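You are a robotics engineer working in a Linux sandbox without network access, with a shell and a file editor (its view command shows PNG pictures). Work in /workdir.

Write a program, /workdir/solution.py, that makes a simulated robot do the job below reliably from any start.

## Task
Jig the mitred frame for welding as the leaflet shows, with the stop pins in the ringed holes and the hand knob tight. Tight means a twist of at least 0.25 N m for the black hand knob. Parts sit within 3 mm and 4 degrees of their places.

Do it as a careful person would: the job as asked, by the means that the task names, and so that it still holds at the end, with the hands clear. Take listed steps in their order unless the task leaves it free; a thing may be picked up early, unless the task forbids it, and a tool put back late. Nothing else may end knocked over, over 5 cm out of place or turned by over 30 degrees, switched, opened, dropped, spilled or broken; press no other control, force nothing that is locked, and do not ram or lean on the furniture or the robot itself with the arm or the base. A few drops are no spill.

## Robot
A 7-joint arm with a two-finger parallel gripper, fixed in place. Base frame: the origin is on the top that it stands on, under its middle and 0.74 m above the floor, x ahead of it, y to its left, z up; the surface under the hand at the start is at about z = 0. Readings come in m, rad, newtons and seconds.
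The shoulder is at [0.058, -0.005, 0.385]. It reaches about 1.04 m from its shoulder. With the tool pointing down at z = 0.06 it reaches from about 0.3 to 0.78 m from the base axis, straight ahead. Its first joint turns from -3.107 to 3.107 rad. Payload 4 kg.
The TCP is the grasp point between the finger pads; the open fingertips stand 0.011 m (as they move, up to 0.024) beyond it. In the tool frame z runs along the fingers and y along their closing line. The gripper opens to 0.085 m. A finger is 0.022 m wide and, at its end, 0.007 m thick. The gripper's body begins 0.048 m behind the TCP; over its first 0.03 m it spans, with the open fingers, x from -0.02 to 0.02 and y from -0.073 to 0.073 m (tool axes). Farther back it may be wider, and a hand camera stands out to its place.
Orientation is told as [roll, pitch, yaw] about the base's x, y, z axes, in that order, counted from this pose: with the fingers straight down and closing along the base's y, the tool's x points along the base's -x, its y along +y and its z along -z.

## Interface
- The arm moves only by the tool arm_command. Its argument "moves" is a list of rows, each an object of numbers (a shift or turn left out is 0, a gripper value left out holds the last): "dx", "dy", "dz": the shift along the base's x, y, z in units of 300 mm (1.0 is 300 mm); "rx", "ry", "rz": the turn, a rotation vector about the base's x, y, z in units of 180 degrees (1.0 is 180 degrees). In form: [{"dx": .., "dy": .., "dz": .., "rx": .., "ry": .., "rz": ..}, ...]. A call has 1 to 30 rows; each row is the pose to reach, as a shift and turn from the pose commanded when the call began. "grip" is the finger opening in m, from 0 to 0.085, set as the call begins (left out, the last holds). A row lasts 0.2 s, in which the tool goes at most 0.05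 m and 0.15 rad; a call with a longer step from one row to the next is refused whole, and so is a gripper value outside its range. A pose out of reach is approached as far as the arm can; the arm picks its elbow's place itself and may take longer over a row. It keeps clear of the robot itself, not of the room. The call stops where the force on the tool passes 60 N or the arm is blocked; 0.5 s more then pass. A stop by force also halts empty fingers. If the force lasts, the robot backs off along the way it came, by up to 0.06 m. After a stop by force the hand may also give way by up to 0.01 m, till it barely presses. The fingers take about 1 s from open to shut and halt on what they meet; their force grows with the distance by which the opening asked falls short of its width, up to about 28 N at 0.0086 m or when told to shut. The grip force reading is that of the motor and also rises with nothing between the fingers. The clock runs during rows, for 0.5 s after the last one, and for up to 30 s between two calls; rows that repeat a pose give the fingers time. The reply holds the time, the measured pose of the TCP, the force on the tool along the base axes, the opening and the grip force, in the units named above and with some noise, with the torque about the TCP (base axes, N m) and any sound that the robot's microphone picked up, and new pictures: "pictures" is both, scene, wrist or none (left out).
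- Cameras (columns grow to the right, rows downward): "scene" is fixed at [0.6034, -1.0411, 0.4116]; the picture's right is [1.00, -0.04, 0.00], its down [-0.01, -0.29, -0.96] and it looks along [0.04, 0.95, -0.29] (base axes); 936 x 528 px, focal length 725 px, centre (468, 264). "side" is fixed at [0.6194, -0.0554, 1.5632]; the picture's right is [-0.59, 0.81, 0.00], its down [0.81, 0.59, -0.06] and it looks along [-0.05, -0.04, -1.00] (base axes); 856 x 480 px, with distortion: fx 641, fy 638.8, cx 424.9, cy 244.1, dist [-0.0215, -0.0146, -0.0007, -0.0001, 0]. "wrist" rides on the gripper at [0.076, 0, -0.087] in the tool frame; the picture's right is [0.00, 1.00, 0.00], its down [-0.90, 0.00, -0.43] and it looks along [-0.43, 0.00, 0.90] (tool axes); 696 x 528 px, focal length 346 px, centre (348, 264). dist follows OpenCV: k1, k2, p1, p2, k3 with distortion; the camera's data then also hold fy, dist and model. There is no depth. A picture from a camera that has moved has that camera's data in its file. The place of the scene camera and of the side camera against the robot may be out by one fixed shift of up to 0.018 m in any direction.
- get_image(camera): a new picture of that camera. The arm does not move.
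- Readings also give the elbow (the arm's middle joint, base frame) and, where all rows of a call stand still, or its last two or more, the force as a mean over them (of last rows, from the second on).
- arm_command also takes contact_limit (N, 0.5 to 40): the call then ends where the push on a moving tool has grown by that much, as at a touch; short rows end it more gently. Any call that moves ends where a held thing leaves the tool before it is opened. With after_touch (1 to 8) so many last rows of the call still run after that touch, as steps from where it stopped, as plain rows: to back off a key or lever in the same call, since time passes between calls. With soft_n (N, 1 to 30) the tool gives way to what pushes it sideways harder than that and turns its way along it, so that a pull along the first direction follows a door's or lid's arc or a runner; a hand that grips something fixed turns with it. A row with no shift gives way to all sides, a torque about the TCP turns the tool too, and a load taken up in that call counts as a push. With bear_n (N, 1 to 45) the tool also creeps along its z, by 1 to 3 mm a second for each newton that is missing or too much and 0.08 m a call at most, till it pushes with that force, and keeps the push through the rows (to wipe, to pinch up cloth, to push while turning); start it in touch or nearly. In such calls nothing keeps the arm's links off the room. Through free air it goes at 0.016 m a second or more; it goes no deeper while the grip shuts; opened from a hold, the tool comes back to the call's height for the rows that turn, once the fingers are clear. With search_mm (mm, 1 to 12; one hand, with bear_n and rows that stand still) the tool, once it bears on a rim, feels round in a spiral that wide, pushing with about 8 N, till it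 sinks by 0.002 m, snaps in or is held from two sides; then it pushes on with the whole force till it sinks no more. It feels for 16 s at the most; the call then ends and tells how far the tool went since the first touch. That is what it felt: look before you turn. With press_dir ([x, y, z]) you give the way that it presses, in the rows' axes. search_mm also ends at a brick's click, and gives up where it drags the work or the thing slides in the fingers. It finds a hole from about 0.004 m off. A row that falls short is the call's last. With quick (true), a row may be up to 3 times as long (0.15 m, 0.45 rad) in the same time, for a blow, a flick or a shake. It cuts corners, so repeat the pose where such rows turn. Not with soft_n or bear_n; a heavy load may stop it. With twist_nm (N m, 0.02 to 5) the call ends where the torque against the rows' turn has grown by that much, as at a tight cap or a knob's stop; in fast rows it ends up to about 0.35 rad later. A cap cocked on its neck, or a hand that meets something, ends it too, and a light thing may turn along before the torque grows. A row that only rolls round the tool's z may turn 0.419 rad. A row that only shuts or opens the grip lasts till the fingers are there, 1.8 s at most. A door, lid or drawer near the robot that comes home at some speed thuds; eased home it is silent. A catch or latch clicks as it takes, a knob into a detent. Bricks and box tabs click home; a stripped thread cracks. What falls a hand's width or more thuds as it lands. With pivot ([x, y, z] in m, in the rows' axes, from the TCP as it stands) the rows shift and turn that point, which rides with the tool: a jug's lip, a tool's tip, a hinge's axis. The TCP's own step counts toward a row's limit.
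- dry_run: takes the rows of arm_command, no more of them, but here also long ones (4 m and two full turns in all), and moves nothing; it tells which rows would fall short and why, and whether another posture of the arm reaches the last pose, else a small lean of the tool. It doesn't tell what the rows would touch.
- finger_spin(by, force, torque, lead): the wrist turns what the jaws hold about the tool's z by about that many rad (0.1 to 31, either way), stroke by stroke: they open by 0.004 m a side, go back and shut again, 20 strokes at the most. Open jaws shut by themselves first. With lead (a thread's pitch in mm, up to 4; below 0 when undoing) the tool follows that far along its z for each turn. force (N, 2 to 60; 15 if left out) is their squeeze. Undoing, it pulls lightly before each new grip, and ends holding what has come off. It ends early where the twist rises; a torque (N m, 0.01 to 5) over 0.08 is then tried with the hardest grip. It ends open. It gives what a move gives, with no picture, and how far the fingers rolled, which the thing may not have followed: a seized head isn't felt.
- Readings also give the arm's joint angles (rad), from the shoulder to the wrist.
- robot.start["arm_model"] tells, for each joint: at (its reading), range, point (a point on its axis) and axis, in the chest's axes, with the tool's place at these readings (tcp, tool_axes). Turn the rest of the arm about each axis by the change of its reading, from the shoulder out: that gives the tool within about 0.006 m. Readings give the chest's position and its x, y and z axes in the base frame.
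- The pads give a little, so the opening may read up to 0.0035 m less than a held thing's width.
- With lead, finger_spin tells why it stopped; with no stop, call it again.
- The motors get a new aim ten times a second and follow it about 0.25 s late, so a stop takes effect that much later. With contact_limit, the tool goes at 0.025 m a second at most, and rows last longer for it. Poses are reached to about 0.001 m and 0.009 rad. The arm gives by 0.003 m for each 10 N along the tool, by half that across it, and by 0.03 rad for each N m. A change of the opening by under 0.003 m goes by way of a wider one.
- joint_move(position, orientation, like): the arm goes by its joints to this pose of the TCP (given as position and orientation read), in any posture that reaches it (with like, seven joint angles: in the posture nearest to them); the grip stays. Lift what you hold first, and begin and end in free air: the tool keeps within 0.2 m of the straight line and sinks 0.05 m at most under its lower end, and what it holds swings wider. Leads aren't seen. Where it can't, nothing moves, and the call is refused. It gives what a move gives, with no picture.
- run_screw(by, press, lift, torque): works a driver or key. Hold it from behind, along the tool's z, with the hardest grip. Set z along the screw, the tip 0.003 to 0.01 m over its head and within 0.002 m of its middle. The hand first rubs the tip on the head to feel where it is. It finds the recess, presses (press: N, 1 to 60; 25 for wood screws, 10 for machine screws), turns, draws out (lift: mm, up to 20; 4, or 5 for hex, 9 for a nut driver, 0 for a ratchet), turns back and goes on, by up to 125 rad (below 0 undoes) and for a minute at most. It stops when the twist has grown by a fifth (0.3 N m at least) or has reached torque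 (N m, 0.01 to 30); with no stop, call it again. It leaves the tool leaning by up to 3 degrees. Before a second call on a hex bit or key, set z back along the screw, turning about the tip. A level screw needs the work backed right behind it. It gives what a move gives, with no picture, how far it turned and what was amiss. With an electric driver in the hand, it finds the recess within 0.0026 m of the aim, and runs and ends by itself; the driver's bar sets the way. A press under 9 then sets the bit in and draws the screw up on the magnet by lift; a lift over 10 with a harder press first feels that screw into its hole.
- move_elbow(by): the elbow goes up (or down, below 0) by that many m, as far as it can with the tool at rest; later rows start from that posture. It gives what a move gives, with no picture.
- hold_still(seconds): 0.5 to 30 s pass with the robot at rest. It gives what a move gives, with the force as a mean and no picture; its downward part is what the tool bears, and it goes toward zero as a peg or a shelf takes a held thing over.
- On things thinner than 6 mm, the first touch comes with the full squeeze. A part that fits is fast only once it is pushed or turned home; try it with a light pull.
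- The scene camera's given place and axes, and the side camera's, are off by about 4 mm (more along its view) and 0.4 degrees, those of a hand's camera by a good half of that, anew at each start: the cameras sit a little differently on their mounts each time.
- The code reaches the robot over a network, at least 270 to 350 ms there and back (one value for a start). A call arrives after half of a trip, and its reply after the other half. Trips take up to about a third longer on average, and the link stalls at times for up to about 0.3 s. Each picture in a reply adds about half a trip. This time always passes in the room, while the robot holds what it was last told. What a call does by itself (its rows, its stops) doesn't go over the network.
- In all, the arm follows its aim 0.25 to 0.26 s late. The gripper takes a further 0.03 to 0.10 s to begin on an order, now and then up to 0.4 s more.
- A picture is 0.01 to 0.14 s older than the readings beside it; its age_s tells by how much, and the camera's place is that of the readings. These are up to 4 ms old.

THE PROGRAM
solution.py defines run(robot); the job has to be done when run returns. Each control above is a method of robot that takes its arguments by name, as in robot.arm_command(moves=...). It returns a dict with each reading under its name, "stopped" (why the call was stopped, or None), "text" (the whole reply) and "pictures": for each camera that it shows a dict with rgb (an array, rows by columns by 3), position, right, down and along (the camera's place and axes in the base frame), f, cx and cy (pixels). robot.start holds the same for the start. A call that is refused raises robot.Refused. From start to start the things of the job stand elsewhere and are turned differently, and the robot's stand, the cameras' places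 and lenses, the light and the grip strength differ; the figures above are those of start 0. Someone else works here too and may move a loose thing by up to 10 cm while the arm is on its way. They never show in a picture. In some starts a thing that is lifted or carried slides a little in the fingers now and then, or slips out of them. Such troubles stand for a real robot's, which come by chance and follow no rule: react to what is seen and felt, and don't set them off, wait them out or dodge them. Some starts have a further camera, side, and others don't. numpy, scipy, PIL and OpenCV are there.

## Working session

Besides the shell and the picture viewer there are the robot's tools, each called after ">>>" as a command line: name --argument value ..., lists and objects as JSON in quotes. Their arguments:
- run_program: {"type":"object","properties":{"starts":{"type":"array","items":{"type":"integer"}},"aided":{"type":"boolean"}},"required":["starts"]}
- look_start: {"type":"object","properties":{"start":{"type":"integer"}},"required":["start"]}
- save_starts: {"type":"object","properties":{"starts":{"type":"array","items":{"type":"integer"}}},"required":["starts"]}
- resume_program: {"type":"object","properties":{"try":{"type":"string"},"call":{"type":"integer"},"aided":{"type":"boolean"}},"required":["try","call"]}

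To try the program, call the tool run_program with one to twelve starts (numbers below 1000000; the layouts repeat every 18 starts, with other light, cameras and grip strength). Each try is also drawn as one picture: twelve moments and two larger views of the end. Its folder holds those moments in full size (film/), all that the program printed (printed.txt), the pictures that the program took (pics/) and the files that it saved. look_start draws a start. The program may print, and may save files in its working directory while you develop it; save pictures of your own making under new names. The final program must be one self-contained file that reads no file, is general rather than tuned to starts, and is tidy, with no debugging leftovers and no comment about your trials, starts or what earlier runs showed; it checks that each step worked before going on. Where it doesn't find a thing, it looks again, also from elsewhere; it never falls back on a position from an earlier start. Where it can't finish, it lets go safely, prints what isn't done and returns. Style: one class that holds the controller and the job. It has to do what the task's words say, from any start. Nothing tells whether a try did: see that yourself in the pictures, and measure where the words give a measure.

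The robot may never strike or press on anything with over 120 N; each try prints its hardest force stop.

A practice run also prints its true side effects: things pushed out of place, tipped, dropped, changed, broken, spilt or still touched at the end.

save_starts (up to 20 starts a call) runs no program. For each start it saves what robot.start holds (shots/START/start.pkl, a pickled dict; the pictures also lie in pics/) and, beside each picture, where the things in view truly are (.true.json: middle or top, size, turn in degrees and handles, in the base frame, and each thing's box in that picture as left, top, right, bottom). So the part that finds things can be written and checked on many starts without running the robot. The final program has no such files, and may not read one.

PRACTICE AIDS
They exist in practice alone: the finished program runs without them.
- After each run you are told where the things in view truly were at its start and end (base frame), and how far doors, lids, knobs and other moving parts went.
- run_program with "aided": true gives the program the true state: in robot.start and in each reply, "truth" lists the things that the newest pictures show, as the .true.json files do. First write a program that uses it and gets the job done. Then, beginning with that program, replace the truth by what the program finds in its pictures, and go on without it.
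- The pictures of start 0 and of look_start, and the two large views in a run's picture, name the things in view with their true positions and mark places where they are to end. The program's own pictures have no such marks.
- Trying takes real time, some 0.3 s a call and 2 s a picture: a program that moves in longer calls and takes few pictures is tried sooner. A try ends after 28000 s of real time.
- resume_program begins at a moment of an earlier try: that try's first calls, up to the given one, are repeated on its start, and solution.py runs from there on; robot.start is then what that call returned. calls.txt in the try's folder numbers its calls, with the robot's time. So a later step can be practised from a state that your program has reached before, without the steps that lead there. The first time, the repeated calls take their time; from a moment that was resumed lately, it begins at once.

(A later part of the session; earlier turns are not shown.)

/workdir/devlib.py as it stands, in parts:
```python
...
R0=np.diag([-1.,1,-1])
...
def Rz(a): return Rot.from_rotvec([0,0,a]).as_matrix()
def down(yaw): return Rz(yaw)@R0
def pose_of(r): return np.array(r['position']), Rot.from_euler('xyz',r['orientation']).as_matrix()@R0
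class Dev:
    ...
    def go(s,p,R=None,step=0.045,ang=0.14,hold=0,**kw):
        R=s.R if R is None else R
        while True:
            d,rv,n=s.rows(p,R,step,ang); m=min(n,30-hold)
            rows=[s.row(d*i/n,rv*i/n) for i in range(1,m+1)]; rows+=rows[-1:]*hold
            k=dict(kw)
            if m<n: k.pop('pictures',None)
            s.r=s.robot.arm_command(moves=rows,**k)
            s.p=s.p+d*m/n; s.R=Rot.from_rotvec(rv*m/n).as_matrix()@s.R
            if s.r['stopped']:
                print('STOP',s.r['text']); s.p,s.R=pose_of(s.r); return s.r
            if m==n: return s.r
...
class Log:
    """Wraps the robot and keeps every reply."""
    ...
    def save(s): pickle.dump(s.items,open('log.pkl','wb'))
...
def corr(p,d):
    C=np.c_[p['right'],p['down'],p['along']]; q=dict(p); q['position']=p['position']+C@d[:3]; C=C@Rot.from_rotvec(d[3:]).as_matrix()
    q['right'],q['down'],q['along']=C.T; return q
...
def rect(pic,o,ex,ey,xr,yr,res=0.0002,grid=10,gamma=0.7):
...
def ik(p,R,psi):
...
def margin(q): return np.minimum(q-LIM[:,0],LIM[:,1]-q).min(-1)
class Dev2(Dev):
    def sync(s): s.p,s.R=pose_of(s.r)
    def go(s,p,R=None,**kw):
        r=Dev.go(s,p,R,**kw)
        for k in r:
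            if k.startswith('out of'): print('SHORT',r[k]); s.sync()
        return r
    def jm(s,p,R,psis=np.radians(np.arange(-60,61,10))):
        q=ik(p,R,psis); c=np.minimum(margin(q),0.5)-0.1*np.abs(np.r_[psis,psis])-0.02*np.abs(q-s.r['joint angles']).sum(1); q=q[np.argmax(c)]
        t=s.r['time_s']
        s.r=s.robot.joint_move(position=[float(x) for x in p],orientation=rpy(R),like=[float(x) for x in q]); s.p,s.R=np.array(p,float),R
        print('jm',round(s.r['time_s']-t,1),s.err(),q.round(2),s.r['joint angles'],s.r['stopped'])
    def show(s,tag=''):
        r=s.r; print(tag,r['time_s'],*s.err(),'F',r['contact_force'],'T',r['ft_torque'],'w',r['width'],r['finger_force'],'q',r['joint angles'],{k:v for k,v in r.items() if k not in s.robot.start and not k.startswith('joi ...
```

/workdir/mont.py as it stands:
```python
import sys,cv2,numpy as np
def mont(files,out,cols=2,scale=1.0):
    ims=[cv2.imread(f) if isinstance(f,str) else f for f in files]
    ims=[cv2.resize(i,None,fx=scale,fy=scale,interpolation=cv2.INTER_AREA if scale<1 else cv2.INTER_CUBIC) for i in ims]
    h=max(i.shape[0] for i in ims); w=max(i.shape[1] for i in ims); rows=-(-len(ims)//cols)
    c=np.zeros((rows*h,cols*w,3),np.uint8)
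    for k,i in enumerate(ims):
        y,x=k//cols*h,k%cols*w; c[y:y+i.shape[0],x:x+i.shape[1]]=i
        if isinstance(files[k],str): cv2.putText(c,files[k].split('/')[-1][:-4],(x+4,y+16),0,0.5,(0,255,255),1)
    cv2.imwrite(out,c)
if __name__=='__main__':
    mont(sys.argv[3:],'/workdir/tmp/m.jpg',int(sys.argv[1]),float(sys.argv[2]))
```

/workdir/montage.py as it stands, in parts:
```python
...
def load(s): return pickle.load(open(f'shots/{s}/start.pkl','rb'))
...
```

View /workdir/tmp/m.jpg

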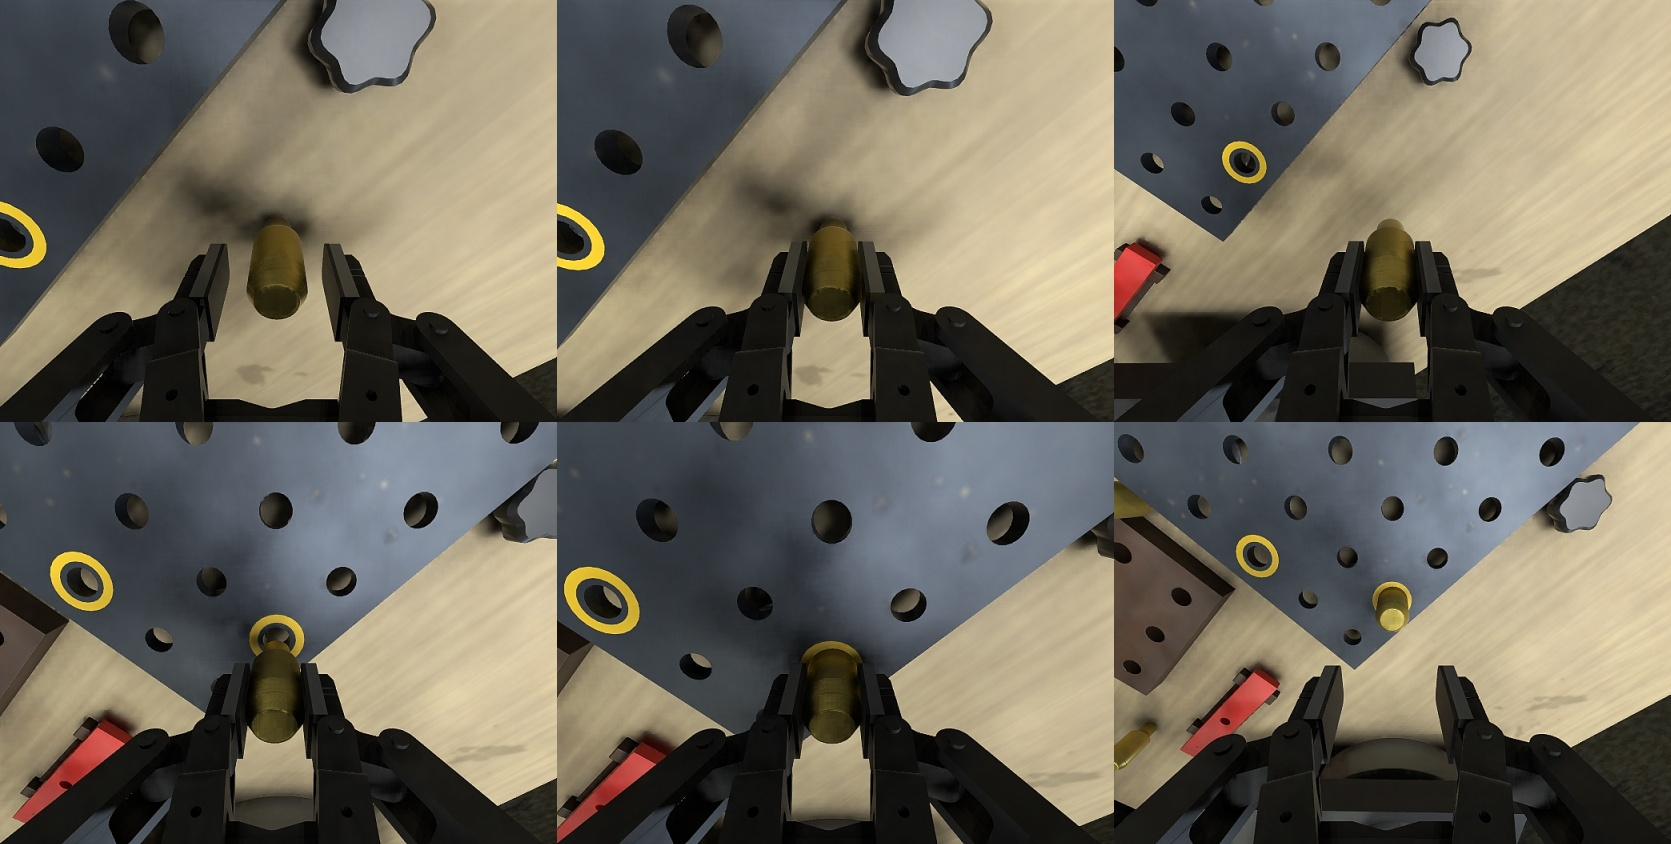

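```bash
cd /workdir; cat >> devlib.py <<'E'
def settle(d,p,R,tol=0.0004,n=5,verbose=False):
    p=np.array(p,float)
    for i in range(n):
        pm,Rm=pose_of(d.r); e=p-pm; er=Rot.from_matrix(R@Rm.T).as_rotvec()
        if verbose: print('  settle',(e*1000).round(1),(er*1000).round(1))
        if np.linalg.norm(e)<tol and np.linalg.norm(er)<0.005: return
        d.go(d.p+e,Rot.from_rotvec(er).as_matrix()@d.R,hold=1)
E
python3 - <<'E'
import pickle
from devlib import *
from mont import mont
S=pickle.load(open('shots/1/start.pkl','rb'))['pictures']['side']
A=Rz(np.radians(47))
mont([rect(S,[0.694,-0.278,0.025],A[:,0],A[:,1],(-200,300),(-150,150),0.001,50)],'tmp/m.jpg',1,1)
E
cat > solution.py <<'E'
import sys,os; sys.path.insert(0,'/workdir')
from devlib import *
np.set_printoptions(suppress=True,linewidth=200)
def run(robot):
    robot=Log(robot); d=Dev2(robot)
    o=np.array([0.4563-0.0006,0.0032+0.0003,0.042]); A=Rz(-0.7833)
    def truth(name,near):
        t=[t for t in d.r['truth'] if t['name']==name]; t=min(t,key=lambda t:np.linalg.norm(np.array(t['centre'][:2])-near[:2])); return t['centre'],t['yaw'],t['tilt']
    try:
        for pin,yaw,hole in (((0.391,0.374),0.8+np.pi,(-.1,.1)),((0.126,0.312),np.pi+1.2,(-.15,0)),((0.555,0.101),0.8,(.1,.1)),((0.389,0.21),np.pi,(.15,0))):
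            R=down(yaw)
            d.jm([*pin,0.2],R); d.go(d.p,grip=0.045)
            d.go([*pin,0.09]); settle(d,[*pin,0.09],R,verbose=True)
            d.go(d.p-[0,0,0.036],contact_limit=8); d.show('at')
            d.go(d.p,grip=0.0); d.show('shut')
            d.go([*pin,0.2]); d.show('lift'); print(truth('stop pin',d.p))
            h=o+A@[*hole,0]
            if hole[1]>0: R=down(0.8+np.pi/2)
            d.jm(h+[0,0,0.15],R); d.go(h+[0,0,0.062],hold=2); settle(d,h+[0,0,0.062],R,verbose=True); d.show('over'); print(h,truth('stop pin',d.p))
            d.go(d.p-[0,0,0.032],contact_limit=6); d.show('touch'); 
            if d.r['position'][2]>h[2]+0.037: d.go(d.p,hold=3,bear_n=10,search_mm=4); d.show('search'); d.sync()
            d.go(d.p,grip=0.045); d.go(d.p+[0,0,0.13]); d.show('up');print(h,truth('stop pin',d.p))
    finally: robot.save()
E
```

```text
(no output)
```

>>> resume_program --try "runs/005_start1" --call 24 --aided true

```text
start 1: the program ran to its end; ended at 230 s after 84 calls; force stops 0; side effects: none; picture: runs/006_start1/film.png
truly, at the start (base frame, m): stop pin middle [0.483, 0.255, 0.03], turned 179.0 degrees; stop pin middle [0.391, 0.374, 0.03], turned 59.0 degrees; stop pin middle [0.126, 0.312, 0.03], turned 117.0 degrees; stop pin middle [0.555, 0.101, 0.03], turned 160.0 degrees; stop pin middle [0.295, -0.109, 0.03], turned -41.0 degrees; stop pin middle [0.389, 0.21, 0.03], turned -105.0 degrees; long mitred tube middle [0.694, -0.278, 0.013], turned 47.0 degrees; long mitred tube middle [0.835, -0.266, 0.013], turned 56.0 degrees; short mitred tube middle [0.606, -0.16, 0.013], turned 55.0 degrees; short mitred tube middle [0.723, -0.155, 0.013], turned 56.0 degrees; red clamp bridge middle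 [0.155, 0.198, 0.017], turned -45.0 degrees; black hand knob middle [0.388, -0.143, 0.014], turned -51.0 degrees
truly, at the end (base frame, m): stop pin middle [0.457, -0.138, 0.052], turned 178.0 degrees; stop pin middle [0.456, 0.146, 0.052], turned -31.0 degrees; stop pin middle [0.349, 0.11, 0.052], turned 117.0 degrees; stop pin middle [0.598, 0.003, 0.052], turned -109.0 degrees; stop pin middle [0.315, 0.003, 0.052], turned -38.0 degrees; stop pin middle [0.562, -0.103, 0.052], turned -100.0 degrees; long mitred tube middle [0.694, -0.278, 0.013], turned 47.0 degrees; long mitred tube middle [0.835, -0.266, 0.013], turned 56.0 degrees; short mitred tube middle [0.606, -0.16, 0.013], turned 55.0 degrees; short mitred tube middle [0.723, -0.155, 0.013], turned 56.0 degrees; red clamp bridge middle [0.155, 0.198, 0.017], turned -45.0 degrees; black hand knob middle [0.388, -0.143, 0.014], turned -51.0 degrees; fixture leaflet middle [0.732, 0.136, 0.133], turned -43.0 degrees
ed in row 1': "the force on the tool changed by as much as was asked; the commanded pose now lies on the row's line, as far along as the tool got"}
shut 194.7 [ 0.3 -2.9  2.3] [ 2. -0. -5.] F [0.2, -2.6, 5.6] T [-0.18, -0.09, -0.01] w 0.0249 24.1 q [0.56, 0.801, 0.0, 2.065, 0.01, 0.272, -0.576] {'mean force': [0.0, -2.61, 4.23]}
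lift 196.4 [1.7 0.6 0.6] [ 7.  3. -2.] F [-0.4, -0.1, -1.1] T [0.01, 0.01, -0.06] w 0.0249 23.7 q [0.552, 0.485, -0.012, 1.99, 0.003, 0.661, -0.567] {}
([0.391, 0.211, 0.165], -104.0, 2)
jm 3.4 (array([ 0.3, -0.5, -0.2]), array([-1. , -2. , -1.6])) [-0.2   0.71  0.    1.57 -0.    0.86  0.2 ] [-0.213, 0.705, -0.014, 1.571, 0.014, 0.862, 0.192] None
  settle [0.6 0.2 1.5] [ 1.   2.  -0.4]
  settle [0.2 0.4 0. ] [ 3.   0.  -0.4]
  settle [-0.8 -0.3 -0.5] [-2.  -3.   0.6]
  settle [ 0.2 -0.2 -0.2] [-3.   7.   0.4]
  settle [-0.6  0.8 -0.4] [ 0.  -7.  -0.4]
over 207.5 [-0.  -0.9 -0.3] [ 3.  -1.   0.6] F [0.3, 1.1, -0.9] T [0.0, -0.01, 0.02] w 0.0245 23.8 q [-0.215, 0.855, -0.014, 1.621, 0.014, 0.665, 0.194] {}
[ 0.56198833 -0.10234324  0.042     ] ([0.562, -0.102, 0.068], -103.0, 0)
STOP time_s: 209.4
position: [0.5613, -0.1024, 0.0876]
orientation: [-0.002, 0.002, 3.142]
contact_force: [0.0, -0.5, -0.2]
ft_torque: [-0.03, 0.01, -0.01]
width: 0.0245
finger_force: 23.9
joint angles: [-0.213, 0.887, -0.014, 1.623, 0.014, 0.63, 0.194]
elbow: [0.3794, -0.0733, 0.6498]
joints allow a turn about the tool's z of: [4.189, -3.665]
chest position: [0.0001, 0.0002, 0.3849]
chest axes: [[1.0, 0.0, 0.0], [0.0, 1.0, 0.0], [0.0, 0.0, 1.0]]
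stopped in row 1: the force on the tool changed by as much as was asked; the commanded pose now lies on the row's line, as far along as the tool got
touch 209.4 [0. 0. 0.] [0. 0. 0.] F [0.0, -0.5, -0.2] T [-0.03, 0.01, -0.01] w 0.0245 23.9 q [-0.213, 0.887, -0.014, 1.623, 0.014, 0.63, 0.194] {'stopped in row 1': "the force on the tool changed by as much as was asked; the commanded pose now lies on the row's line, as far along as the tool got"}
search 226.6 [ 1.1 -0.7 -1.3] [-4.  -2.   1.2] F [-1.8, 0.8, 7.5] T [0.04, -0.03, -0.03] w 0.0245 23.9 q [-0.211, 0.89, -0.01, 1.621, 0.016, 0.627, 0.194] {'mean force': [-0.9, 0.61, 6.24], 'the tool went since the first touch': [0.0009, -0.0007, -0.0012]}
up 229.8 [-0.3 -0.4 -3.5] [ 0. -3.  0.] F [0.3, -0.2, 1.0] T [-0.03, 0.02, 0.04] w 0.045 0.1 q [-0.216, 0.672, -0.017, 1.555, 0.014, 0.908, 0.195] {}
[ 0.56198833 -0.10234324  0.042     ] ([0.562, -0.103, 0.052], -100.0, 0)
```

View /workdir/tmp/m.jpg

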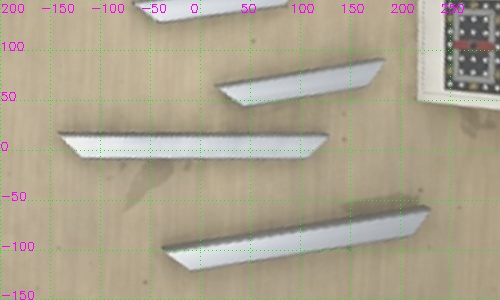

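```bash
cd /workdir; grep -E '^(jm|above|low|at|shut|lift|over|touch|search|\(|  settle)' runs/006_start1/printed.txt | cut -c1-120 | head -75; python3 - <<'E'
import pickle,numpy as np
L=pickle.load(open('runs/006_start1/log.pkl','rb'))
for n,k,r in L[3:8]: print(r['joint angles'])
E
```

```text
jm 4.1 (array([ 0.2,  0.5, -0.2]), array([-2.8, -0. ,  4.6])) [ 0.85  0.67 -0.    1.61 -0.    0.86 -0.05] [0.836, 0.674,
  settle [-0.4 -1.2  0.1] [ 3.5 -0.7 -2.6]
  settle [ 0.1 -0.1 -0.6] [-4.2 -1.5  2.4]
  settle [0.5 0.3 0. ] [-4.2 -1.5  2.4]
  settle [0.3 0.3 0.1] [ 5.  -0.6  2.4]
  settle [-0.3  0.2  0.2] [ 4.1  8.6 -6.6]
at 80.2 [0.2 0.1 0.7] [-1.4 -1.4 -0.4] F [0.1, 0.1, -0.4] T [-0.03, 0.0, -0.04] w 0.045 0.0 q [0.831, 0.935, -0.017, 1.6
shut 81.8 [0.2 0.2 1.2] [ 0.1 -2.8 -0.4] F [-0.2, -0.1, 0.5] T [-0.01, 0.0, 0.01] w 0.0251 23.4 q [0.831, 0.935, -0.017,
lift 84.2 [ 0.1 -0.7 -1.4] [ 0.1 -2.8 -0.4] F [0.2, 0.4, -1.7] T [0.01, 0.03, 0.0] w 0.0251 23.6 q [0.822, 0.672, -0.031
([0.391, 0.373, 0.173], 59.0, 0)
jm 4.8 (array([-0.3, -0.5, -0.4]), array([2.8, 0. , 3.2])) [ 0.35  0.55 -0.    1.9   0.    0.69 -1.12] [0.356, 0.55, 0.0
  settle [1.4 0.3 1.9] [-2.8 -0.  -3.2]
  settle [-0.6 -0.1 -0.3] [2.8 2.9 2.8]
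  settle [ 0.3  0.4 -0.5] [3.5 2.2 2.8]
  settle [-0.5 -0.3 -0.5] [-1.3 -4.3 -3.2]
  settle [-0.5 -0.2 -0.4] [-1.3 -4.3 -3.2]
over 96.6 [-0.1 -0.3  0.3] [ 1.4 -1.4 -1.8] F [-0.4, -0.3, -1.7] T [0.0, 0.02, -0.01] w 0.0251 24.0 q [0.36, 0.735, 0.01
touch 98.9 [0. 0. 0.] [0. 0. 0.] F [0.6, -0.9, -1.9] T [-0.03, -0.01, 0.02] w 0.0251 23.8 q [0.361, 0.799, 0.019, 1.958,
jm 3.7 (array([0.1, 0. , 0.4]), array([-2.2, -5.6,  0.6])) [ 1.36  0.37 -0.    2.21  0.    0.55 -0.16] [1.358, 0.374, -0
  settle [-0.6  0.   0.9] [0.7 1.9 1.4]
  settle [ 0.3  0.5 -0.4] [-3.7  1.5  1.4]
  settle [ 0.  -0.4  0.4] [ 1.  -5.7  0.4]
  settle [ 0.5 -0.2 -0.6] [-1.1  2.6 -0.6]
  settle [-0.8 -0.3  0.6] [-1.1  2.6  1.4]
at 116.2 [ 0.  -0.3  0.5] [ 3.6 -4.6 -3.4] F [-0.1, 0.4, -0.1] T [0.01, 0.02, 0.01] w 0.0447 0.0 q [1.361, 0.798, 0.0, 2
shut 117.6 [ 0.2 -0.3  0.7] [3.3 3.  3.5] F [-0.5, -0.6, 0.8] T [0.0, -0.02, 0.01] w 0.025 23.8 q [1.344, 0.798, -0.012,
lift 119.2 [ 1.   0.8 -0.9] [-1.5  1.6 -4.5] F [-0.2, -0.3, -2.2] T [-0.01, 0.0, 0.01] w 0.025 24.3 q [1.351, 0.379, -0.
([0.127, 0.313, 0.174], 117.0, 0)
jm 4.0 (array([ 0.4, -0.2,  0.3]), array([-2.6, -1.1,  0.6])) [ 0.36  0.38  0.    2.25 -0.    0.51  0.84] [0.372, 0.377,
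  settle [ 0.8  0.8 -0.6] [ 2.6  1.1 -0.6]
  settle [-1.1 -0.4  0.2] [ 2.6  1.1 -0.6]
  settle [ 0.2 -0.1  0.3] [-5.7 -1.  -0.6]
  settle [ 0.2 -0.4 -0.3] [ 2.6  1.1 -0.6]
  settle [ 0.2 -0.3 -0.2] [ 2.6  1.1 -0.6]
over 129.6 [-0.4  0.2  0.6] [-4.6 -3.6  3. ] F [-1.3, -0.1, -1.7] T [0.02, -0.02, 0.0] w 0.025 23.7 q [0.365, 0.639, 0.0
touch 131.8 [0. 0. 0.] [0. 0. 0.] F [0.4, -0.7, -0.1] T [-0.01, -0.04, 0.01] w 0.025 23.6 q [0.346, 0.724, -0.007, 2.323
jm 10.7 (array([0. , 0.2, 0.3]), array([-1.4,  1.4,  1. ])) [ 0.2   0.68  0.    1.59 -0.    0.87 -2.54] [0.194, 0.681, -
  settle [-0.4 -0.3  1.8] [ 1.4 -1.4 -3. ]
  settle [ 0.4 -0.2 -1.3] [ 1.4 -1.4 -3. ]
  settle [ 0.4 -0.3 -0.2] [ 1.4 -1.4  8. ]
  settle [ 0.4  0.8 -0.6] [-1.6  8.5 -3. ]
  settle [ 0.5 -0.2  0.5] [ 0.  0. -3.]
at 156.5 [ 0.9  0.3 -1.1] [-4.2 -2.9 -2. ] F [-0.5, 0.2, 0.1] T [0.0, 0.0, 0.01] w 0.0453 0.0 q [0.199, 0.949, 0.002, 1.
shut 157.9 [0.8 0.3 0.1] [-2.8 -4.3 -2. ] F [-2.1, 1.0, 2.4] T [0.03, 0.03, 0.02] w 0.0248 24.3 q [0.199, 0.946, 0.002, 
lift 159.7 [ 0.8 -1.1  0.7] [-2.8 -4.3 -2. ] F [0.0, 0.5, -1.3] T [0.0, -0.01, 0.01] w 0.0248 23.5 q [0.194, 0.681, -0.0
([0.555, 0.099, 0.177], 160.0, 0)
jm 6.1 (array([-0.4,  0. , -0.2]), array([ 1.4,  4.3, -0.8])) [ 0.01  0.75  0.    1.47 -0.    0.92 -0.78] [0.002, 0.752,
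  settle [-0.6 -0.9 -0.7] [ 0.  -2.8  0.8]
  settle [0.5 0.5 0.1] [-1.4 -4.3  0.8]
  settle [-0.5  0.2 -0.5] [-3.6  6.3  0.8]
  settle [ 0.7 -0.6  0.3] [ 7.1 -2.7  0.8]
  settle [-0.2  0.2 -0.1] [-2.2  4.9  0.8]
over 173.4 [0.4 0.5 0.5] [0.6 2.1 4.2] F [0.6, 0.1, -1.7] T [-0.01, 0.01, -0.02] w 0.0248 24.3 q [0.003, 0.897, 0.002, 1
touch 175.7 [0. 0. 0.] [0. 0. 0.] F [-0.4, 1.2, -0.2] T [0.02, 0.0, -0.03] w 0.0248 23.6 q [0.005, 0.946, 0.003, 1.52, -
jm 3.2 (array([-0.1,  0.2, -0.7]), array([-2. ,  3. ,  0.4])) [ 0.57  0.49  0.    1.99 -0.    0.66 -0.57] [0.553, 0.489,
  settle [ 1.5 -1.2  2.3] [ 2.  -5.  -0.4]
  settle [-0.3  0.2 -0.7] [0.  5.  0.6]
  settle [-0.2  0.3 -0.6] [0.  5.  0.6]
  settle [-0.4  0.3 -0.5] [ 1.  -4.  -0.4]
  settle [-0.5  0.2  0.7] [ 1.  -4.  -0.4]
at 193.3 [0. 0. 0.] [0. 0. 0.] F [0.4, 1.3, 1.5] T [-0.03, 0.01, -0.03] w 0.045 0.1 q [0.569, 0.806, 0.002, 2.059, 0.01,
shut 194.7 [ 0.3 -2.9  2.3] [ 2. -0. -5.] F [0.2, -2.6, 5.6] T [-0.18, -0.09, -0.01] w 0.0249 24.1 q [0.56, 0.801, 0.0, 
lift 196.4 [1.7 0.6 0.6] [ 7.  3. -2.] F [-0.4, -0.1, -1.1] T [0.01, 0.01, -0.06] w 0.0249 23.7 q [0.552, 0.485, -0.012,
([0.391, 0.211, 0.165], -104.0, 2)
jm 3.4 (array([ 0.3, -0.5, -0.2]), array([-1. , -2. , -1.6])) [-0.2   0.71  0.    1.57 -0.    0.86  0.2 ] [-0.213, 0.705
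  settle [0.6 0.2 1.5] [ 1.   2.  -0.4]
  settle [0.2 0.4 0. ] [ 3.   0.  -0.4]
  settle [-0.8 -0.3 -0.5] [-2.  -3.   0.6]
  settle [ 0.2 -0.2 -0.2] [-3.   7.   0.4]
  settle [-0.6  0.8 -0.4] [ 0.  -7.  -0.4]
over 207.5 [-0.  -0.9 -0.3] [ 3.  -1.   0.6] F [0.3, 1.1, -0.9] T [0.0, -0.01, 0.02] w 0.0245 23.8 q [-0.215, 0.855, -0.
touch 209.4 [0. 0. 0.] [0. 0. 0.] F [0.0, -0.5, -0.2] T [-0.03, 0.01, -0.01] w 0.0245 23.9 q [-0.213, 0.887, -0.014, 1.6
search 226.6 [ 1.1 -0.7 -1.3] [-4.  -2.   1.2] F [-1.8, 0.8, 7.5] T [0.04, -0.03, -0.03] w 0.0245 23.9 q [-0.211, 0.89, 
[0.836, 0.869, -0.014, 1.66, 0.023, 0.616, -0.061]
[0.831, 0.864, -0.017, 1.67, 0.019, 0.606, -0.059]
[0.831, 0.864, -0.017, 1.674, 0.019, 0.602, -0.059]
[0.84, 0.867, -0.01, 1.667, 0.023, 0.613, -0.066]
[0.843, 0.864, -0.009, 1.674, 0.028, 0.6, -0.065]
```

```bash
cd /workdir; sed -i "s/print('STOP',s.r\['text'\]); //" devlib.py; sed -i "s/{k:v for k,v in r.items() if k not in s.robot.start and not k.startswith('joints')})/{k:str(v)[:150] for k,v in r.items() if k not in ('text','time_s','position','orientation','contact_force','ft_torque','width','finger_force','elbow','truth','pictures','arm_model','stopped') and not k.startswith(('joint','chest'))})/; s/'q',r\['joint angles'\],//" devlib.py
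cat > solution.py <<'E'
import sys,os; sys.path.insert(0,'/workdir')
from devlib import *
np.set_printoptions(suppress=True,linewidth=200)
def run(robot):
    robot=Log(robot); d=Dev2(robot)
    o=np.array([0.4563-0.0006,0.0032+0.0003,0.042]); ya=-0.7833; A=Rz(ya)
    def truth(name,near):
        t=[t for t in d.r['truth'] if name in t['name']]; t=min(t,key=lambda t:np.linalg.norm(np.array(t['centre'][:2])-near[:2])); return t['centre'],t['yaw'],t['tilt'],(A.T@(t['centre']-o)).round(4)
    def best(p,Rs):
        def sc(R):
            q=ik(p,R,np.radians([-30,0,30])); return margin(q).max() if len(q) else -9
        return max(Rs,key=lambda R:min(sc(R),0.3)+0.1*(R[:2,0]@p[:2]))
    try:
        for name,c,yaw,off,roll,goal,gyaw in (('long',(0.694,-0.278),47,0,0,(0,0.074),0),('long',(0.835,-0.266),56,0,22,(0,-0.074),180),('short',(0.606,-0.16),55,0.028,0,(0.124,0),-90),('short',(0.723,-0.155),56,0.028,0,(-0.124,0),90)):
            T=Rz(np.radians(yaw)); c=np.array([*c,0.0125])
            G=o+A@[*goal,0.0125]; TG=A@Rz(np.radians(gyaw))
            if roll:
                M=Rot.from_rotvec(-T[:,0]*np.radians(roll)).as_matrix(); R=M@T@R0
                p=c+[0,0,0.004]-R[:,2]*0.021; print(R[:,2],p)
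                d.jm(p-R[:,2]*0.05+[-0.05,0.02,0.06],R); d.go(d.p,grip=0.046); d.go(p-R[:,2]*0.04,pictures='both'); settle(d,p-R[:,2]*0.04,R,n=2)
                d.go(d.p+R[:,2]*0.04,contact_limit=8); d.show('at'); d.go(d.p,grip=0,pictures='both'); d.show('shut'); print(truth(name,d.p))
                d.go(d.p+[-0.02,0.01,0.05],pictures='both'); d.show('lift'); print(truth(name,d.p))
                d.go(d.p+[-0.13,-0.1,0]); d.go(d.p,T@R0,pictures='both'); d.show('upright'); print(truth(name,d.p))
                d.go(d.p-[0,0,0.07],contact_limit=6); d.show('down'); d.go(d.p,grip=0.05); d.go(d.p+[0,0,0.12],pictures='both'); t=truth(name,d.p); print(t)
                c=np.array(t[0]); T=Rz(np.radians(t[1]))
            p=c+T[:,0]*off; p[2]=0.029
            R=best(G,[TG@R0,TG@Rz(np.pi)@R0]); Rg=T@TG.T@R
            d.jm(p+[0,0,0.12],Rg); d.go(d.p,grip=0.04); d.go(p+[0,0,0.03]); settle(d,p+[0,0,0.03],Rg,n=2)
            d.go(d.p-[0,0,0.03],contact_limit=8); d.show('at'); d.go(d.p,grip=0); d.show('shut'); pm=pose_of(d.r)[0]
            d.go(d.p+[0,0,0.12],hold=3,pictures='wrist'); d.show('lift'); print(truth(name,d.p))
            h=G+TG[:,0]*off; h[2]=0.042+pm[2]
            d.jm(h+[0,0,0.11],R); d.go(h+[0,0,0.045]); settle(d,h+[0,0,0.045],R,n=3); d.go(d.p,hold=2,pictures='wrist'); d.show('over'); print(truth(name,d.p))
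            d.go(d.p-[0,0,0.05],contact_limit=8); d.show('touch'); print(d.p-h)
            d.go(d.p,grip=0.04); d.go(d.p+[0,0,0.13],pictures='wrist'); print('end',truth(name,d.p))
    finally: robot.save()
E
```

```text
(no output)
```

>>> resume_program --try "runs/006_start1" --call 84 --aided true

```text
start 1: the program ran to its end; ended at 332 s after 80 calls; force stops 1, the hardest at 60 N; side effects: none; picture: runs/007_start1/film.png
truly, at the start (base frame, m): stop pin middle [0.483, 0.255, 0.03], turned 179.0 degrees; stop pin middle [0.391, 0.374, 0.03], turned 59.0 degrees; stop pin middle [0.126, 0.312, 0.03], turned 117.0 degrees; stop pin middle [0.555, 0.101, 0.03], turned 160.0 degrees; stop pin middle [0.295, -0.109, 0.03], turned -41.0 degrees; stop pin middle [0.389, 0.21, 0.03], turned -105.0 degrees; long mitred tube middle [0.694, -0.278, 0.013], turned 47.0 degrees; long mitred tube middle [0.835, -0.266, 0.013], turned 56.0 degrees; short mitred tube middle [0.606, -0.16, 0.013], turned 55.0 degrees; short mitred tube middle [0.723, -0.155, 0.013], turned 56.0 degrees; red clamp bridge middle [0.155, 0.198, 0.017], turned -45.0 degrees; black hand knob middle [0.388, -0.143, 0.014], turned -51.0 degrees
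truly, at the end (base frame, m): stop pin middle [0.457, -0.138, 0.052], turned 178.0 degrees; stop pin middle [0.456, 0.146, 0.052], turned -31.0 degrees; stop pin middle [0.349, 0.11, 0.052], turned 117.0 degrees; stop pin middle [0.597, 0.003, 0.052], turned -102.0 degrees; stop pin middle [0.315, 0.003, 0.052], turned -38.0 degrees; stop pin middle [0.389, 0.21, 0.03], turned -105.0 degrees; long mitred tube middle [0.507, 0.056, 0.055], turned -45.0 degrees; long mitred tube middle [0.405, -0.05, 0.055], turned 135.0 degrees; short mitred tube middle [0.545, -0.085, 0.068], turned -135.0 degrees; short mitred tube middle [0.367, 0.091, 0.055], turned 45.0 degrees; red clamp bridge middle [0.155, 0.198, 0.017], turned -45.0 degrees; black hand knob middle [0.388, -0.143, 0.014], turned -51.0 degrees; fixture leaflet middle [0.732, 0.136, 0.133], turned -43.0 degrees
ean force': '[0.04, 0.28, -1.45]', 'stops so far': '1, the hardest at 60 N'}
([0.605, -0.161, 0.133], 55.0, 0, array([ 0.2219, -0.0112,  0.091 ]))
jm 9.7 (array([-0.4,  0.2, -0.2]), array([-2.1,  2.1, -1.9])) [-0.22  0.66 -0.    1.72  0.    0.76  1.01] [-0.223, 0.661, -0.003, 1.719, 0.007, 0.761, 1.002] None
over 294.2 [-0.   0.4  0.2] [-0.7 -2.1 -0.6] F [0.0, 0.3, -1.1] T [-0.05, 0.04, 0.03] w 0.0248 24.6 {'mean force': '[-0.35, -0.01, -2.22]', 'stops so far': '1, the hardest at 60 N'}
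([0.542, -0.084, 0.099], -135.0, 0, array([ 0.1229, -0.0011,  0.057 ]))
touch 296.6 [0. 0. 0.] [0. 0. 0.] F [0.6, -0.7, -2.4] T [-0.07, 0.05, -0.01] w 0.0248 24.0 {'stops so far': '1, the hardest at 60 N', 'stopped in row 2': "the force on the tool changed by as much as was asked; the commanded pose now lies on the row's line, as far along as the tool got"}
[-0.00020761  0.00043757  0.0187    ]
end ([0.545, -0.085, 0.068], -135.0, 12, array([0.1257, 0.0003, 0.026 ]))
jm 3.7 (array([-0.3,  0.5, -0.6]), array([-0.5,  2.8, -2.8])) [-0.19  1.18  0.    0.67 -0.    1.29  1.17] [-0.201, 1.185, -0.031, 0.663, 0.03, 1.297, 1.155] None
at 311.3 [ 0.   0.4 -0.1] [-1.   5.6 -3.4] F [-0.2, 0.0, 0.0] T [-0.01, 0.02, -0.01] w 0.0405 0.1 {'stops so far': '1, the hardest at 60 N'}
shut 312.7 [0.7 0.5 0.6] [-0.3 -2.2 -2.4] F [0.0, 0.2, 0.6] T [0.04, -0.02, -0.01] w 0.0248 23.8 {'mean force': '[-0.17, 0.03, 0.04]', 'stops so far': '1, the hardest at 60 N'}
lift 314.7 [ 1.3  0.2 -2.8] [ 1.4 -3.3 -2.4] F [-0.7, -0.3, -2.8] T [0.09, -0.05, 0.03] w 0.0248 23.7 {'mean force': '[-0.14, 0.21, -1.45]', 'stops so far': '1, the hardest at 60 N'}
([0.724, -0.155, 0.129], 56.0, 0, array([0.302, 0.077, 0.087]))
jm 4.9 (array([ 0.3, -0. ,  0.3]), array([-2.8,  4.2,  3.1])) [ 0.33  0.46  0.    2.15 -0.    0.53  0.46] [0.337, 0.461, 0.017, 2.145, -0.012, 0.541, 0.48] None
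over 326.0 [ 0.  -0.3 -0.2] [-2.8 -1.4 -0.6] F [0.0, -0.5, -1.9] T [0.05, -0.05, -0.02] w 0.0248 23.9 {'mean force': '[-0.27, 0.25, -1.94]', 'stops so far': '1, the hardest at 60 N'}
([0.367, 0.091, 0.1], 45.0, 0, array([-0.1246, -0.0006,  0.058 ]))
touch 329.2 [0. 0. 0.] [0. 0. 0.] F [0.2, -0.4, -1.7] T [0.08, -0.05, 0.01] w 0.0248 23.7 {'stops so far': '1, the hardest at 60 N', 'stopped in row 2': "the force on the tool changed by as much as was asked; the commanded pose now lies on the row's line, as far along as the tool got"}
[-0.00019239  0.00066243 -0.0001    ]
end ([0.367, 0.091, 0.055], 45.0, 0, array([-0.1246, -0.0006,  0.013 ]))
```

```bash
cd /workdir; head -2 runs/006_start1/calls.txt; sed -n '82,86p' runs/006_start1/calls.txt; tail -1 runs/006_start1/calls.txt; tail -1 runs/007_start1/calls.txt; head -34 runs/007_start1/printed.txt | sed "s/'stops so far': '1, the hardest at 60 N'//" | cut -c1-200; python3 - <<'E'
import pickle
from mont import mont
L=pickle.load(open('runs/007_start1/log.pkl','rb'))
ims=[r['pictures']['wrist']['rgb'][...,::-1].copy() for n,k,r in L[1:] if 'wrist' in r['pictures']]
print(len(ims))
sc=[r['pictures']['scene']['rgb'][150:528,330:828,::-1].copy() for n,k,r in L[1:] if 'scene' in r['pictures']]
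import cv2
mont([ims[i] for i in (1,2,4,5,12,13,15)]+[cv2.resize(sc[i],(696,528)) for i in (1,2)],'tmp/m.jpg',3,0.8)
E
```

```text
1 8.6 s joint_move
2 10.8 s arm_command
82 172.2 s arm_command
83 173.4 s arm_command
84 175.7 s arm_command
85 177.2 s arm_command
86 179.3 s arm_command
108 229.8 s arm_command
164 331.8 s arm_command
jm 2.6 (array([-67.1, 244.7, -64.2]), array([   -0.3,     2.1, -1366.9])) [-0.41  1.18  0.    0.67 -0.    1.29  1.23] [-0.061, 0.979, 0.002, 1.391, -0.002, 0.773, -0.483] the held thing left the tool;
at 187.3 [-0.6 -0.4  0. ] [-1.3 -4.3  0.6] F [1.2, 0.7, -0.7] T [0.01, 0.01, -0.01] w 0.0401 0.0 {}
shut 188.7 [ 0.5 -0.7  0.7] [-1.3 -4.3  0.6] F [0.4, -0.9, 1.5] T [0.06, 0.0, 0.01] w 0.0246 24.1 {'mean force': '[-0.08, 0.08, 0.33]', }
lift 190.7 [ 0.  -0.3 -2. ] [-1.3 -4.3  0.6] F [-0.5, 0.4, -2.8] T [-0.02, -0.03, 0.0] w 0.0246 23.3 {'mean force': '[-0.37, 0.07, -2.61]', }
([0.694, -0.278, 0.13], 47.0, 0, array([ 0.3675, -0.0313,  0.088 ]))
jm 6.9 (array([0.1, 0.5, 0.3]), array([0. , 0. , 0.7])) [ 0.12  0.62 -0.    1.8   0.    0.72 -0.91] [0.119, 0.618, -0.005, 1.803, 0.005, 0.721, -0.909] None
over 203.8 [-0.6 -0.6 -0.4] [0.  0.  2.8] F [-0.1, 0.5, -3.9] T [0.01, 0.0, -0.03] w 0.0246 24.3 {'mean force': '[-0.12, 0.2, -3.57]', }
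([0.507, 0.056, 0.1], -45.0, 0, array([-0.0007,  0.0734,  0.058 ]))
touch 207.1 [0. 0. 0.] [0. 0. 0.] F [-0.6, 0.3, -1.7] T [0.12, 0.12, 0.01] w 0.0246 23.6 {, 'stopped in row 2': "the force on the tool changed by as much as was asked; the commanded pose now lies on t
[-0.000116    0.00006443  0.0001    ]
end ([0.507, 0.056, 0.055], -45.0, 0, array([-0.0007,  0.0734,  0.013 ]))
[ 0.31056294 -0.20947735 -0.92718385] [ 0.82847818 -0.26160098  0.03597086]
jm 4.4 (array([ 0. , -0.2, -0.4]), array([ 1.1,  1.6, -1.4])) [-0.27  1.04  0.    1.09  0.2   0.65 -2.03] [-0.251, 1.044, 0.04, 1.089, 0.145, 0.653, -2.0] None
at 222.2 [-0.7 -1.1  0.5] [ 1.9  1.  -4.2] F [-0.6, -0.7, -0.2] T [0.0, 0.01, -0.01] w 0.0463 0.1 {}
shut 223.6 [-0.2 -1.   1.3] [ 1.9  1.  -2.2] F [0.5, -0.5, 1.7] T [-0.03, 0.01, -0.01] w 0.0278 23.6 {'mean force': '[-0.05, -0.13, 0.8]', }
([0.835, -0.266, 0.013], 56.0, 1, array([ 0.4589,  0.0767, -0.029 ]))
lift 225.1 [-2.4  0.3 -4.4] [ 6.1  9.  -4.2] F [-0.5, 0.1, -6.4] T [-0.03, -0.13, -0.01] w 0.0259 24.4 {}
([0.814, -0.255, 0.055], 56.0, 8, array([0.4363, 0.0697, 0.013 ]))
upright 228.7 [ 0.  -0.2 -0.6] [-2.2  3.9  1.6] F [0.2, 0.2, -3.6] T [0.02, 0.04, 0.01] w 0.0259 23.9 {}
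([0.678, -0.35, 0.057], 56.0, 12, array([ 0.407 , -0.0936,  0.015 ]))
down 232.0 [0. 0. 0.] [0. 0. 0.] F [0.0, -0.8, -1.8] T [0.02, -0.02, 0.06] w 0.0259 24.2 {, 'stopped in row 2': "the force on the tool changed by as much as was asked; the commanded pose now lies on t
([0.678, -0.351, 0.013], 56.0, 0, array([ 0.4077, -0.0943, -0.029 ]))
jm 1.7 (array([0.1, 0.2, 0.3]), array([-3.3,  2.2,  1.6])) [-0.52  1.26 -0.    0.49 -0.    1.4  -1.65] [-0.518, 1.264, -0.007, 0.478, 0.009, 1.4, -1.649] None
at 243.4 [-0.8  0.2 -0.9] [ 4.2  0.8 -0.1] F [0.3, 0.4, 0.2] T [-0.02, -0.03, 0.01] w 0.0404 0.1 {}
shut 244.8 [-0.8  0.3 -0.4] [ 4.2  0.8 -0.1] F [0.3, -0.3, 0.2] T [0.03, 0.02, -0.02] w 0.0248 23.4 {'mean force': '[-0.36, 0.21, 0.54]', }
lift 246.8 [-3.   0.4 -0.1] [ 4.2  0.8 -0.1] F [-0.5, 0.9, -3.2] T [-0.01, -0.01, -0.03] w 0.0248 23.6 {'mean force': '[-0.04, 0.23, -3.18]', }
([0.676, -0.351, 0.133], 56.0, 0, array([ 0.4062, -0.0957,  0.091 ]))
jm 5.4 (array([0.1, 0.1, 0.3]), array([-2.8,  0. , -4.3])) [-0.14  0.46 -0.    2.15  0.    0.53 -0.64] [-0.134, 0.459, 0.012, 2.149, -0.005, 0.534, -0.639] None
over 257.2 [-0.1 -0.4  0. ] [-0.7  0.7  3.1] F [-0.1, 0.5, -2.7] T [0.03, -0.04, -0.03] w 0.0248 22.9 {'mean force': '[-0.11, -0.03, -3.31]', }
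([0.404, -0.05, 0.099], 135.0, 0, array([ 0.0011, -0.0744,  0.057 ]))
touch 260.4 [0. 0. 0.] [0. 0. 0.] F [-0.5, -0.4, -1.4] T [0.23, 0.12, -0.03] w 0.0248 23.5 {, 'stopped in row 2': "the force on the tool changed by as much as was asked; the commanded pose now lies on
[ 0.000816   -0.00046443 -0.0003    ]
end ([0.405, -0.05, 0.055], 135.0, 0, array([ 0.0018, -0.0737,  0.013 ]))
jm 5.0 (array([-0.4,  0.2,  0.6]), array([0. , 0. , 0.1])) [-0.24  0.89  0.    1.33 -0.    0.92 -1.94] [-0.246, 0.892, -0.01, 1.326, 0.009, 0.922, -1.946] None
17
```

View /workdir/tmp/m.jpg

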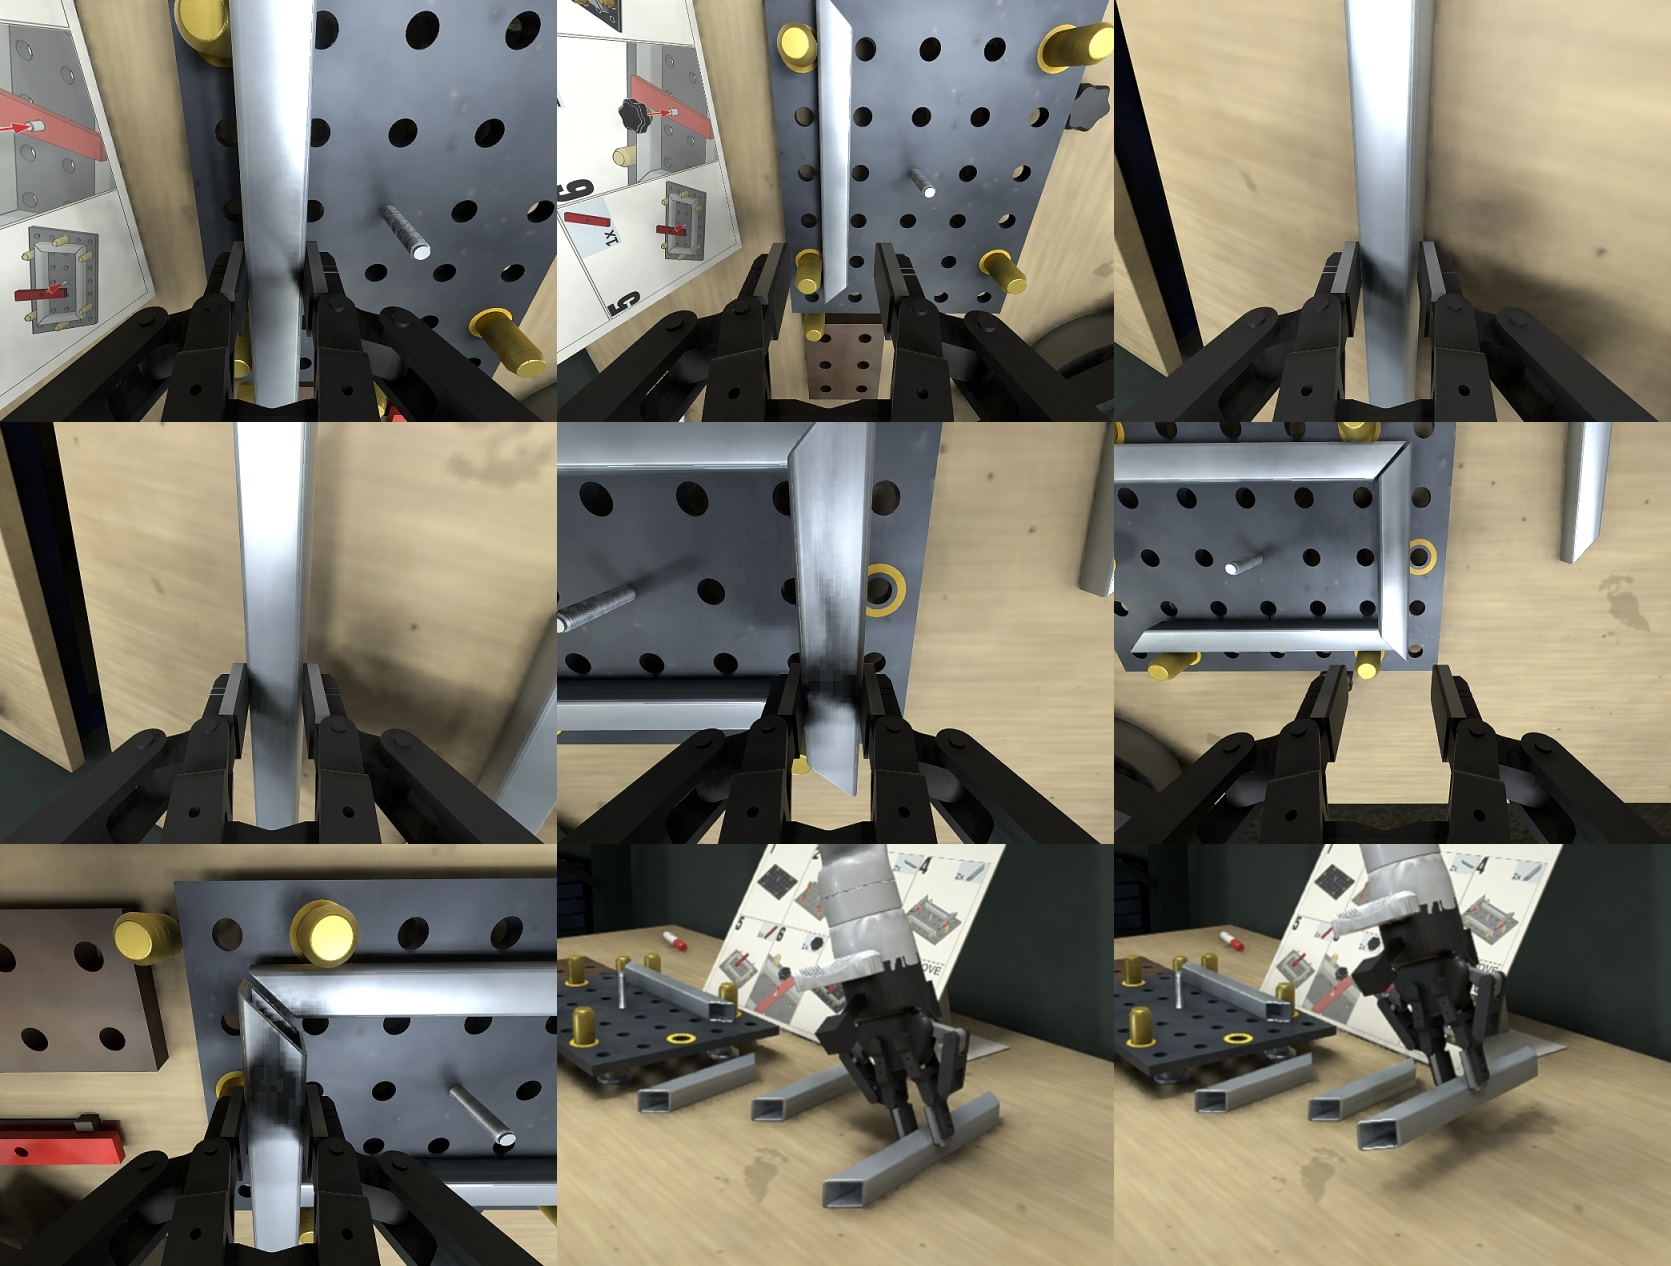

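View /workdir/runs/007_start1/film.png

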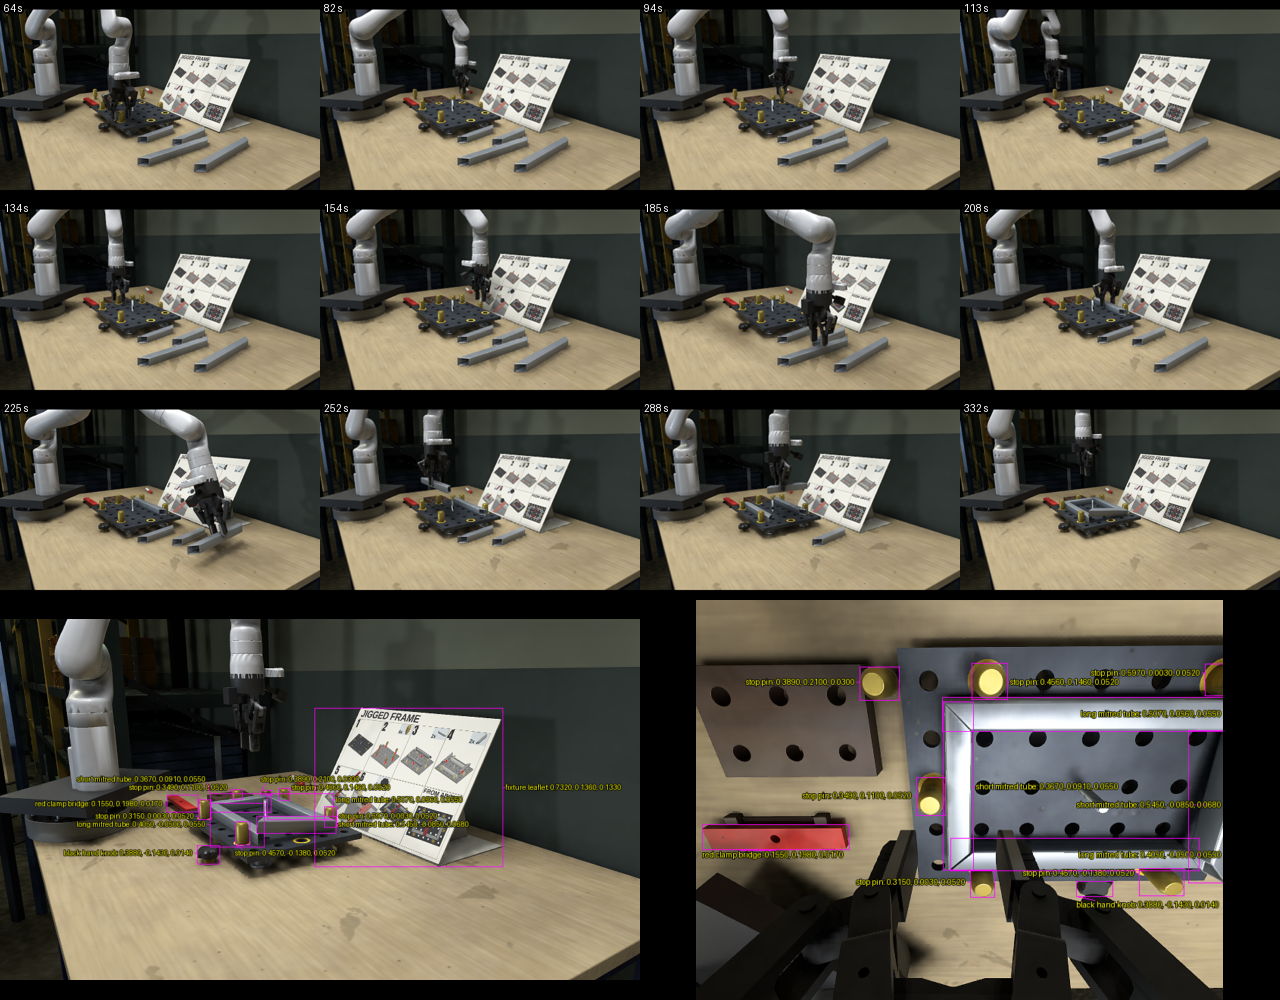

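```bash
cd /workdir; python3 - <<'E'
import pickle
from devlib import *
from mont import mont
L=pickle.load(open('runs/007_start1/log.pkl','rb')); x=pickle.load(open('tmp/cal1.pkl','rb'))
W=[corr(r['pictures']['wrist'],x[4:10]) for n,k,r in L[1:] if 'wrist' in r['pictures']]
ex,ey,ez=Rz(x[3]).T; o=x[:3]
mont([rect(W[16],o+[0,0,0.025],ex,ey,(-165,-85),(35,115),0.00016,5),rect(W[16],o+[0,0,0.025],ex,ey,(-165,-85),(-115,-35),0.00016,5),rect(W[2],o+[0,0,0.025],ex,ey,(85,165),(35,115),0.00016,5)],'tmp/m.jpg',3,1)
E
```

```text
(no output)
```

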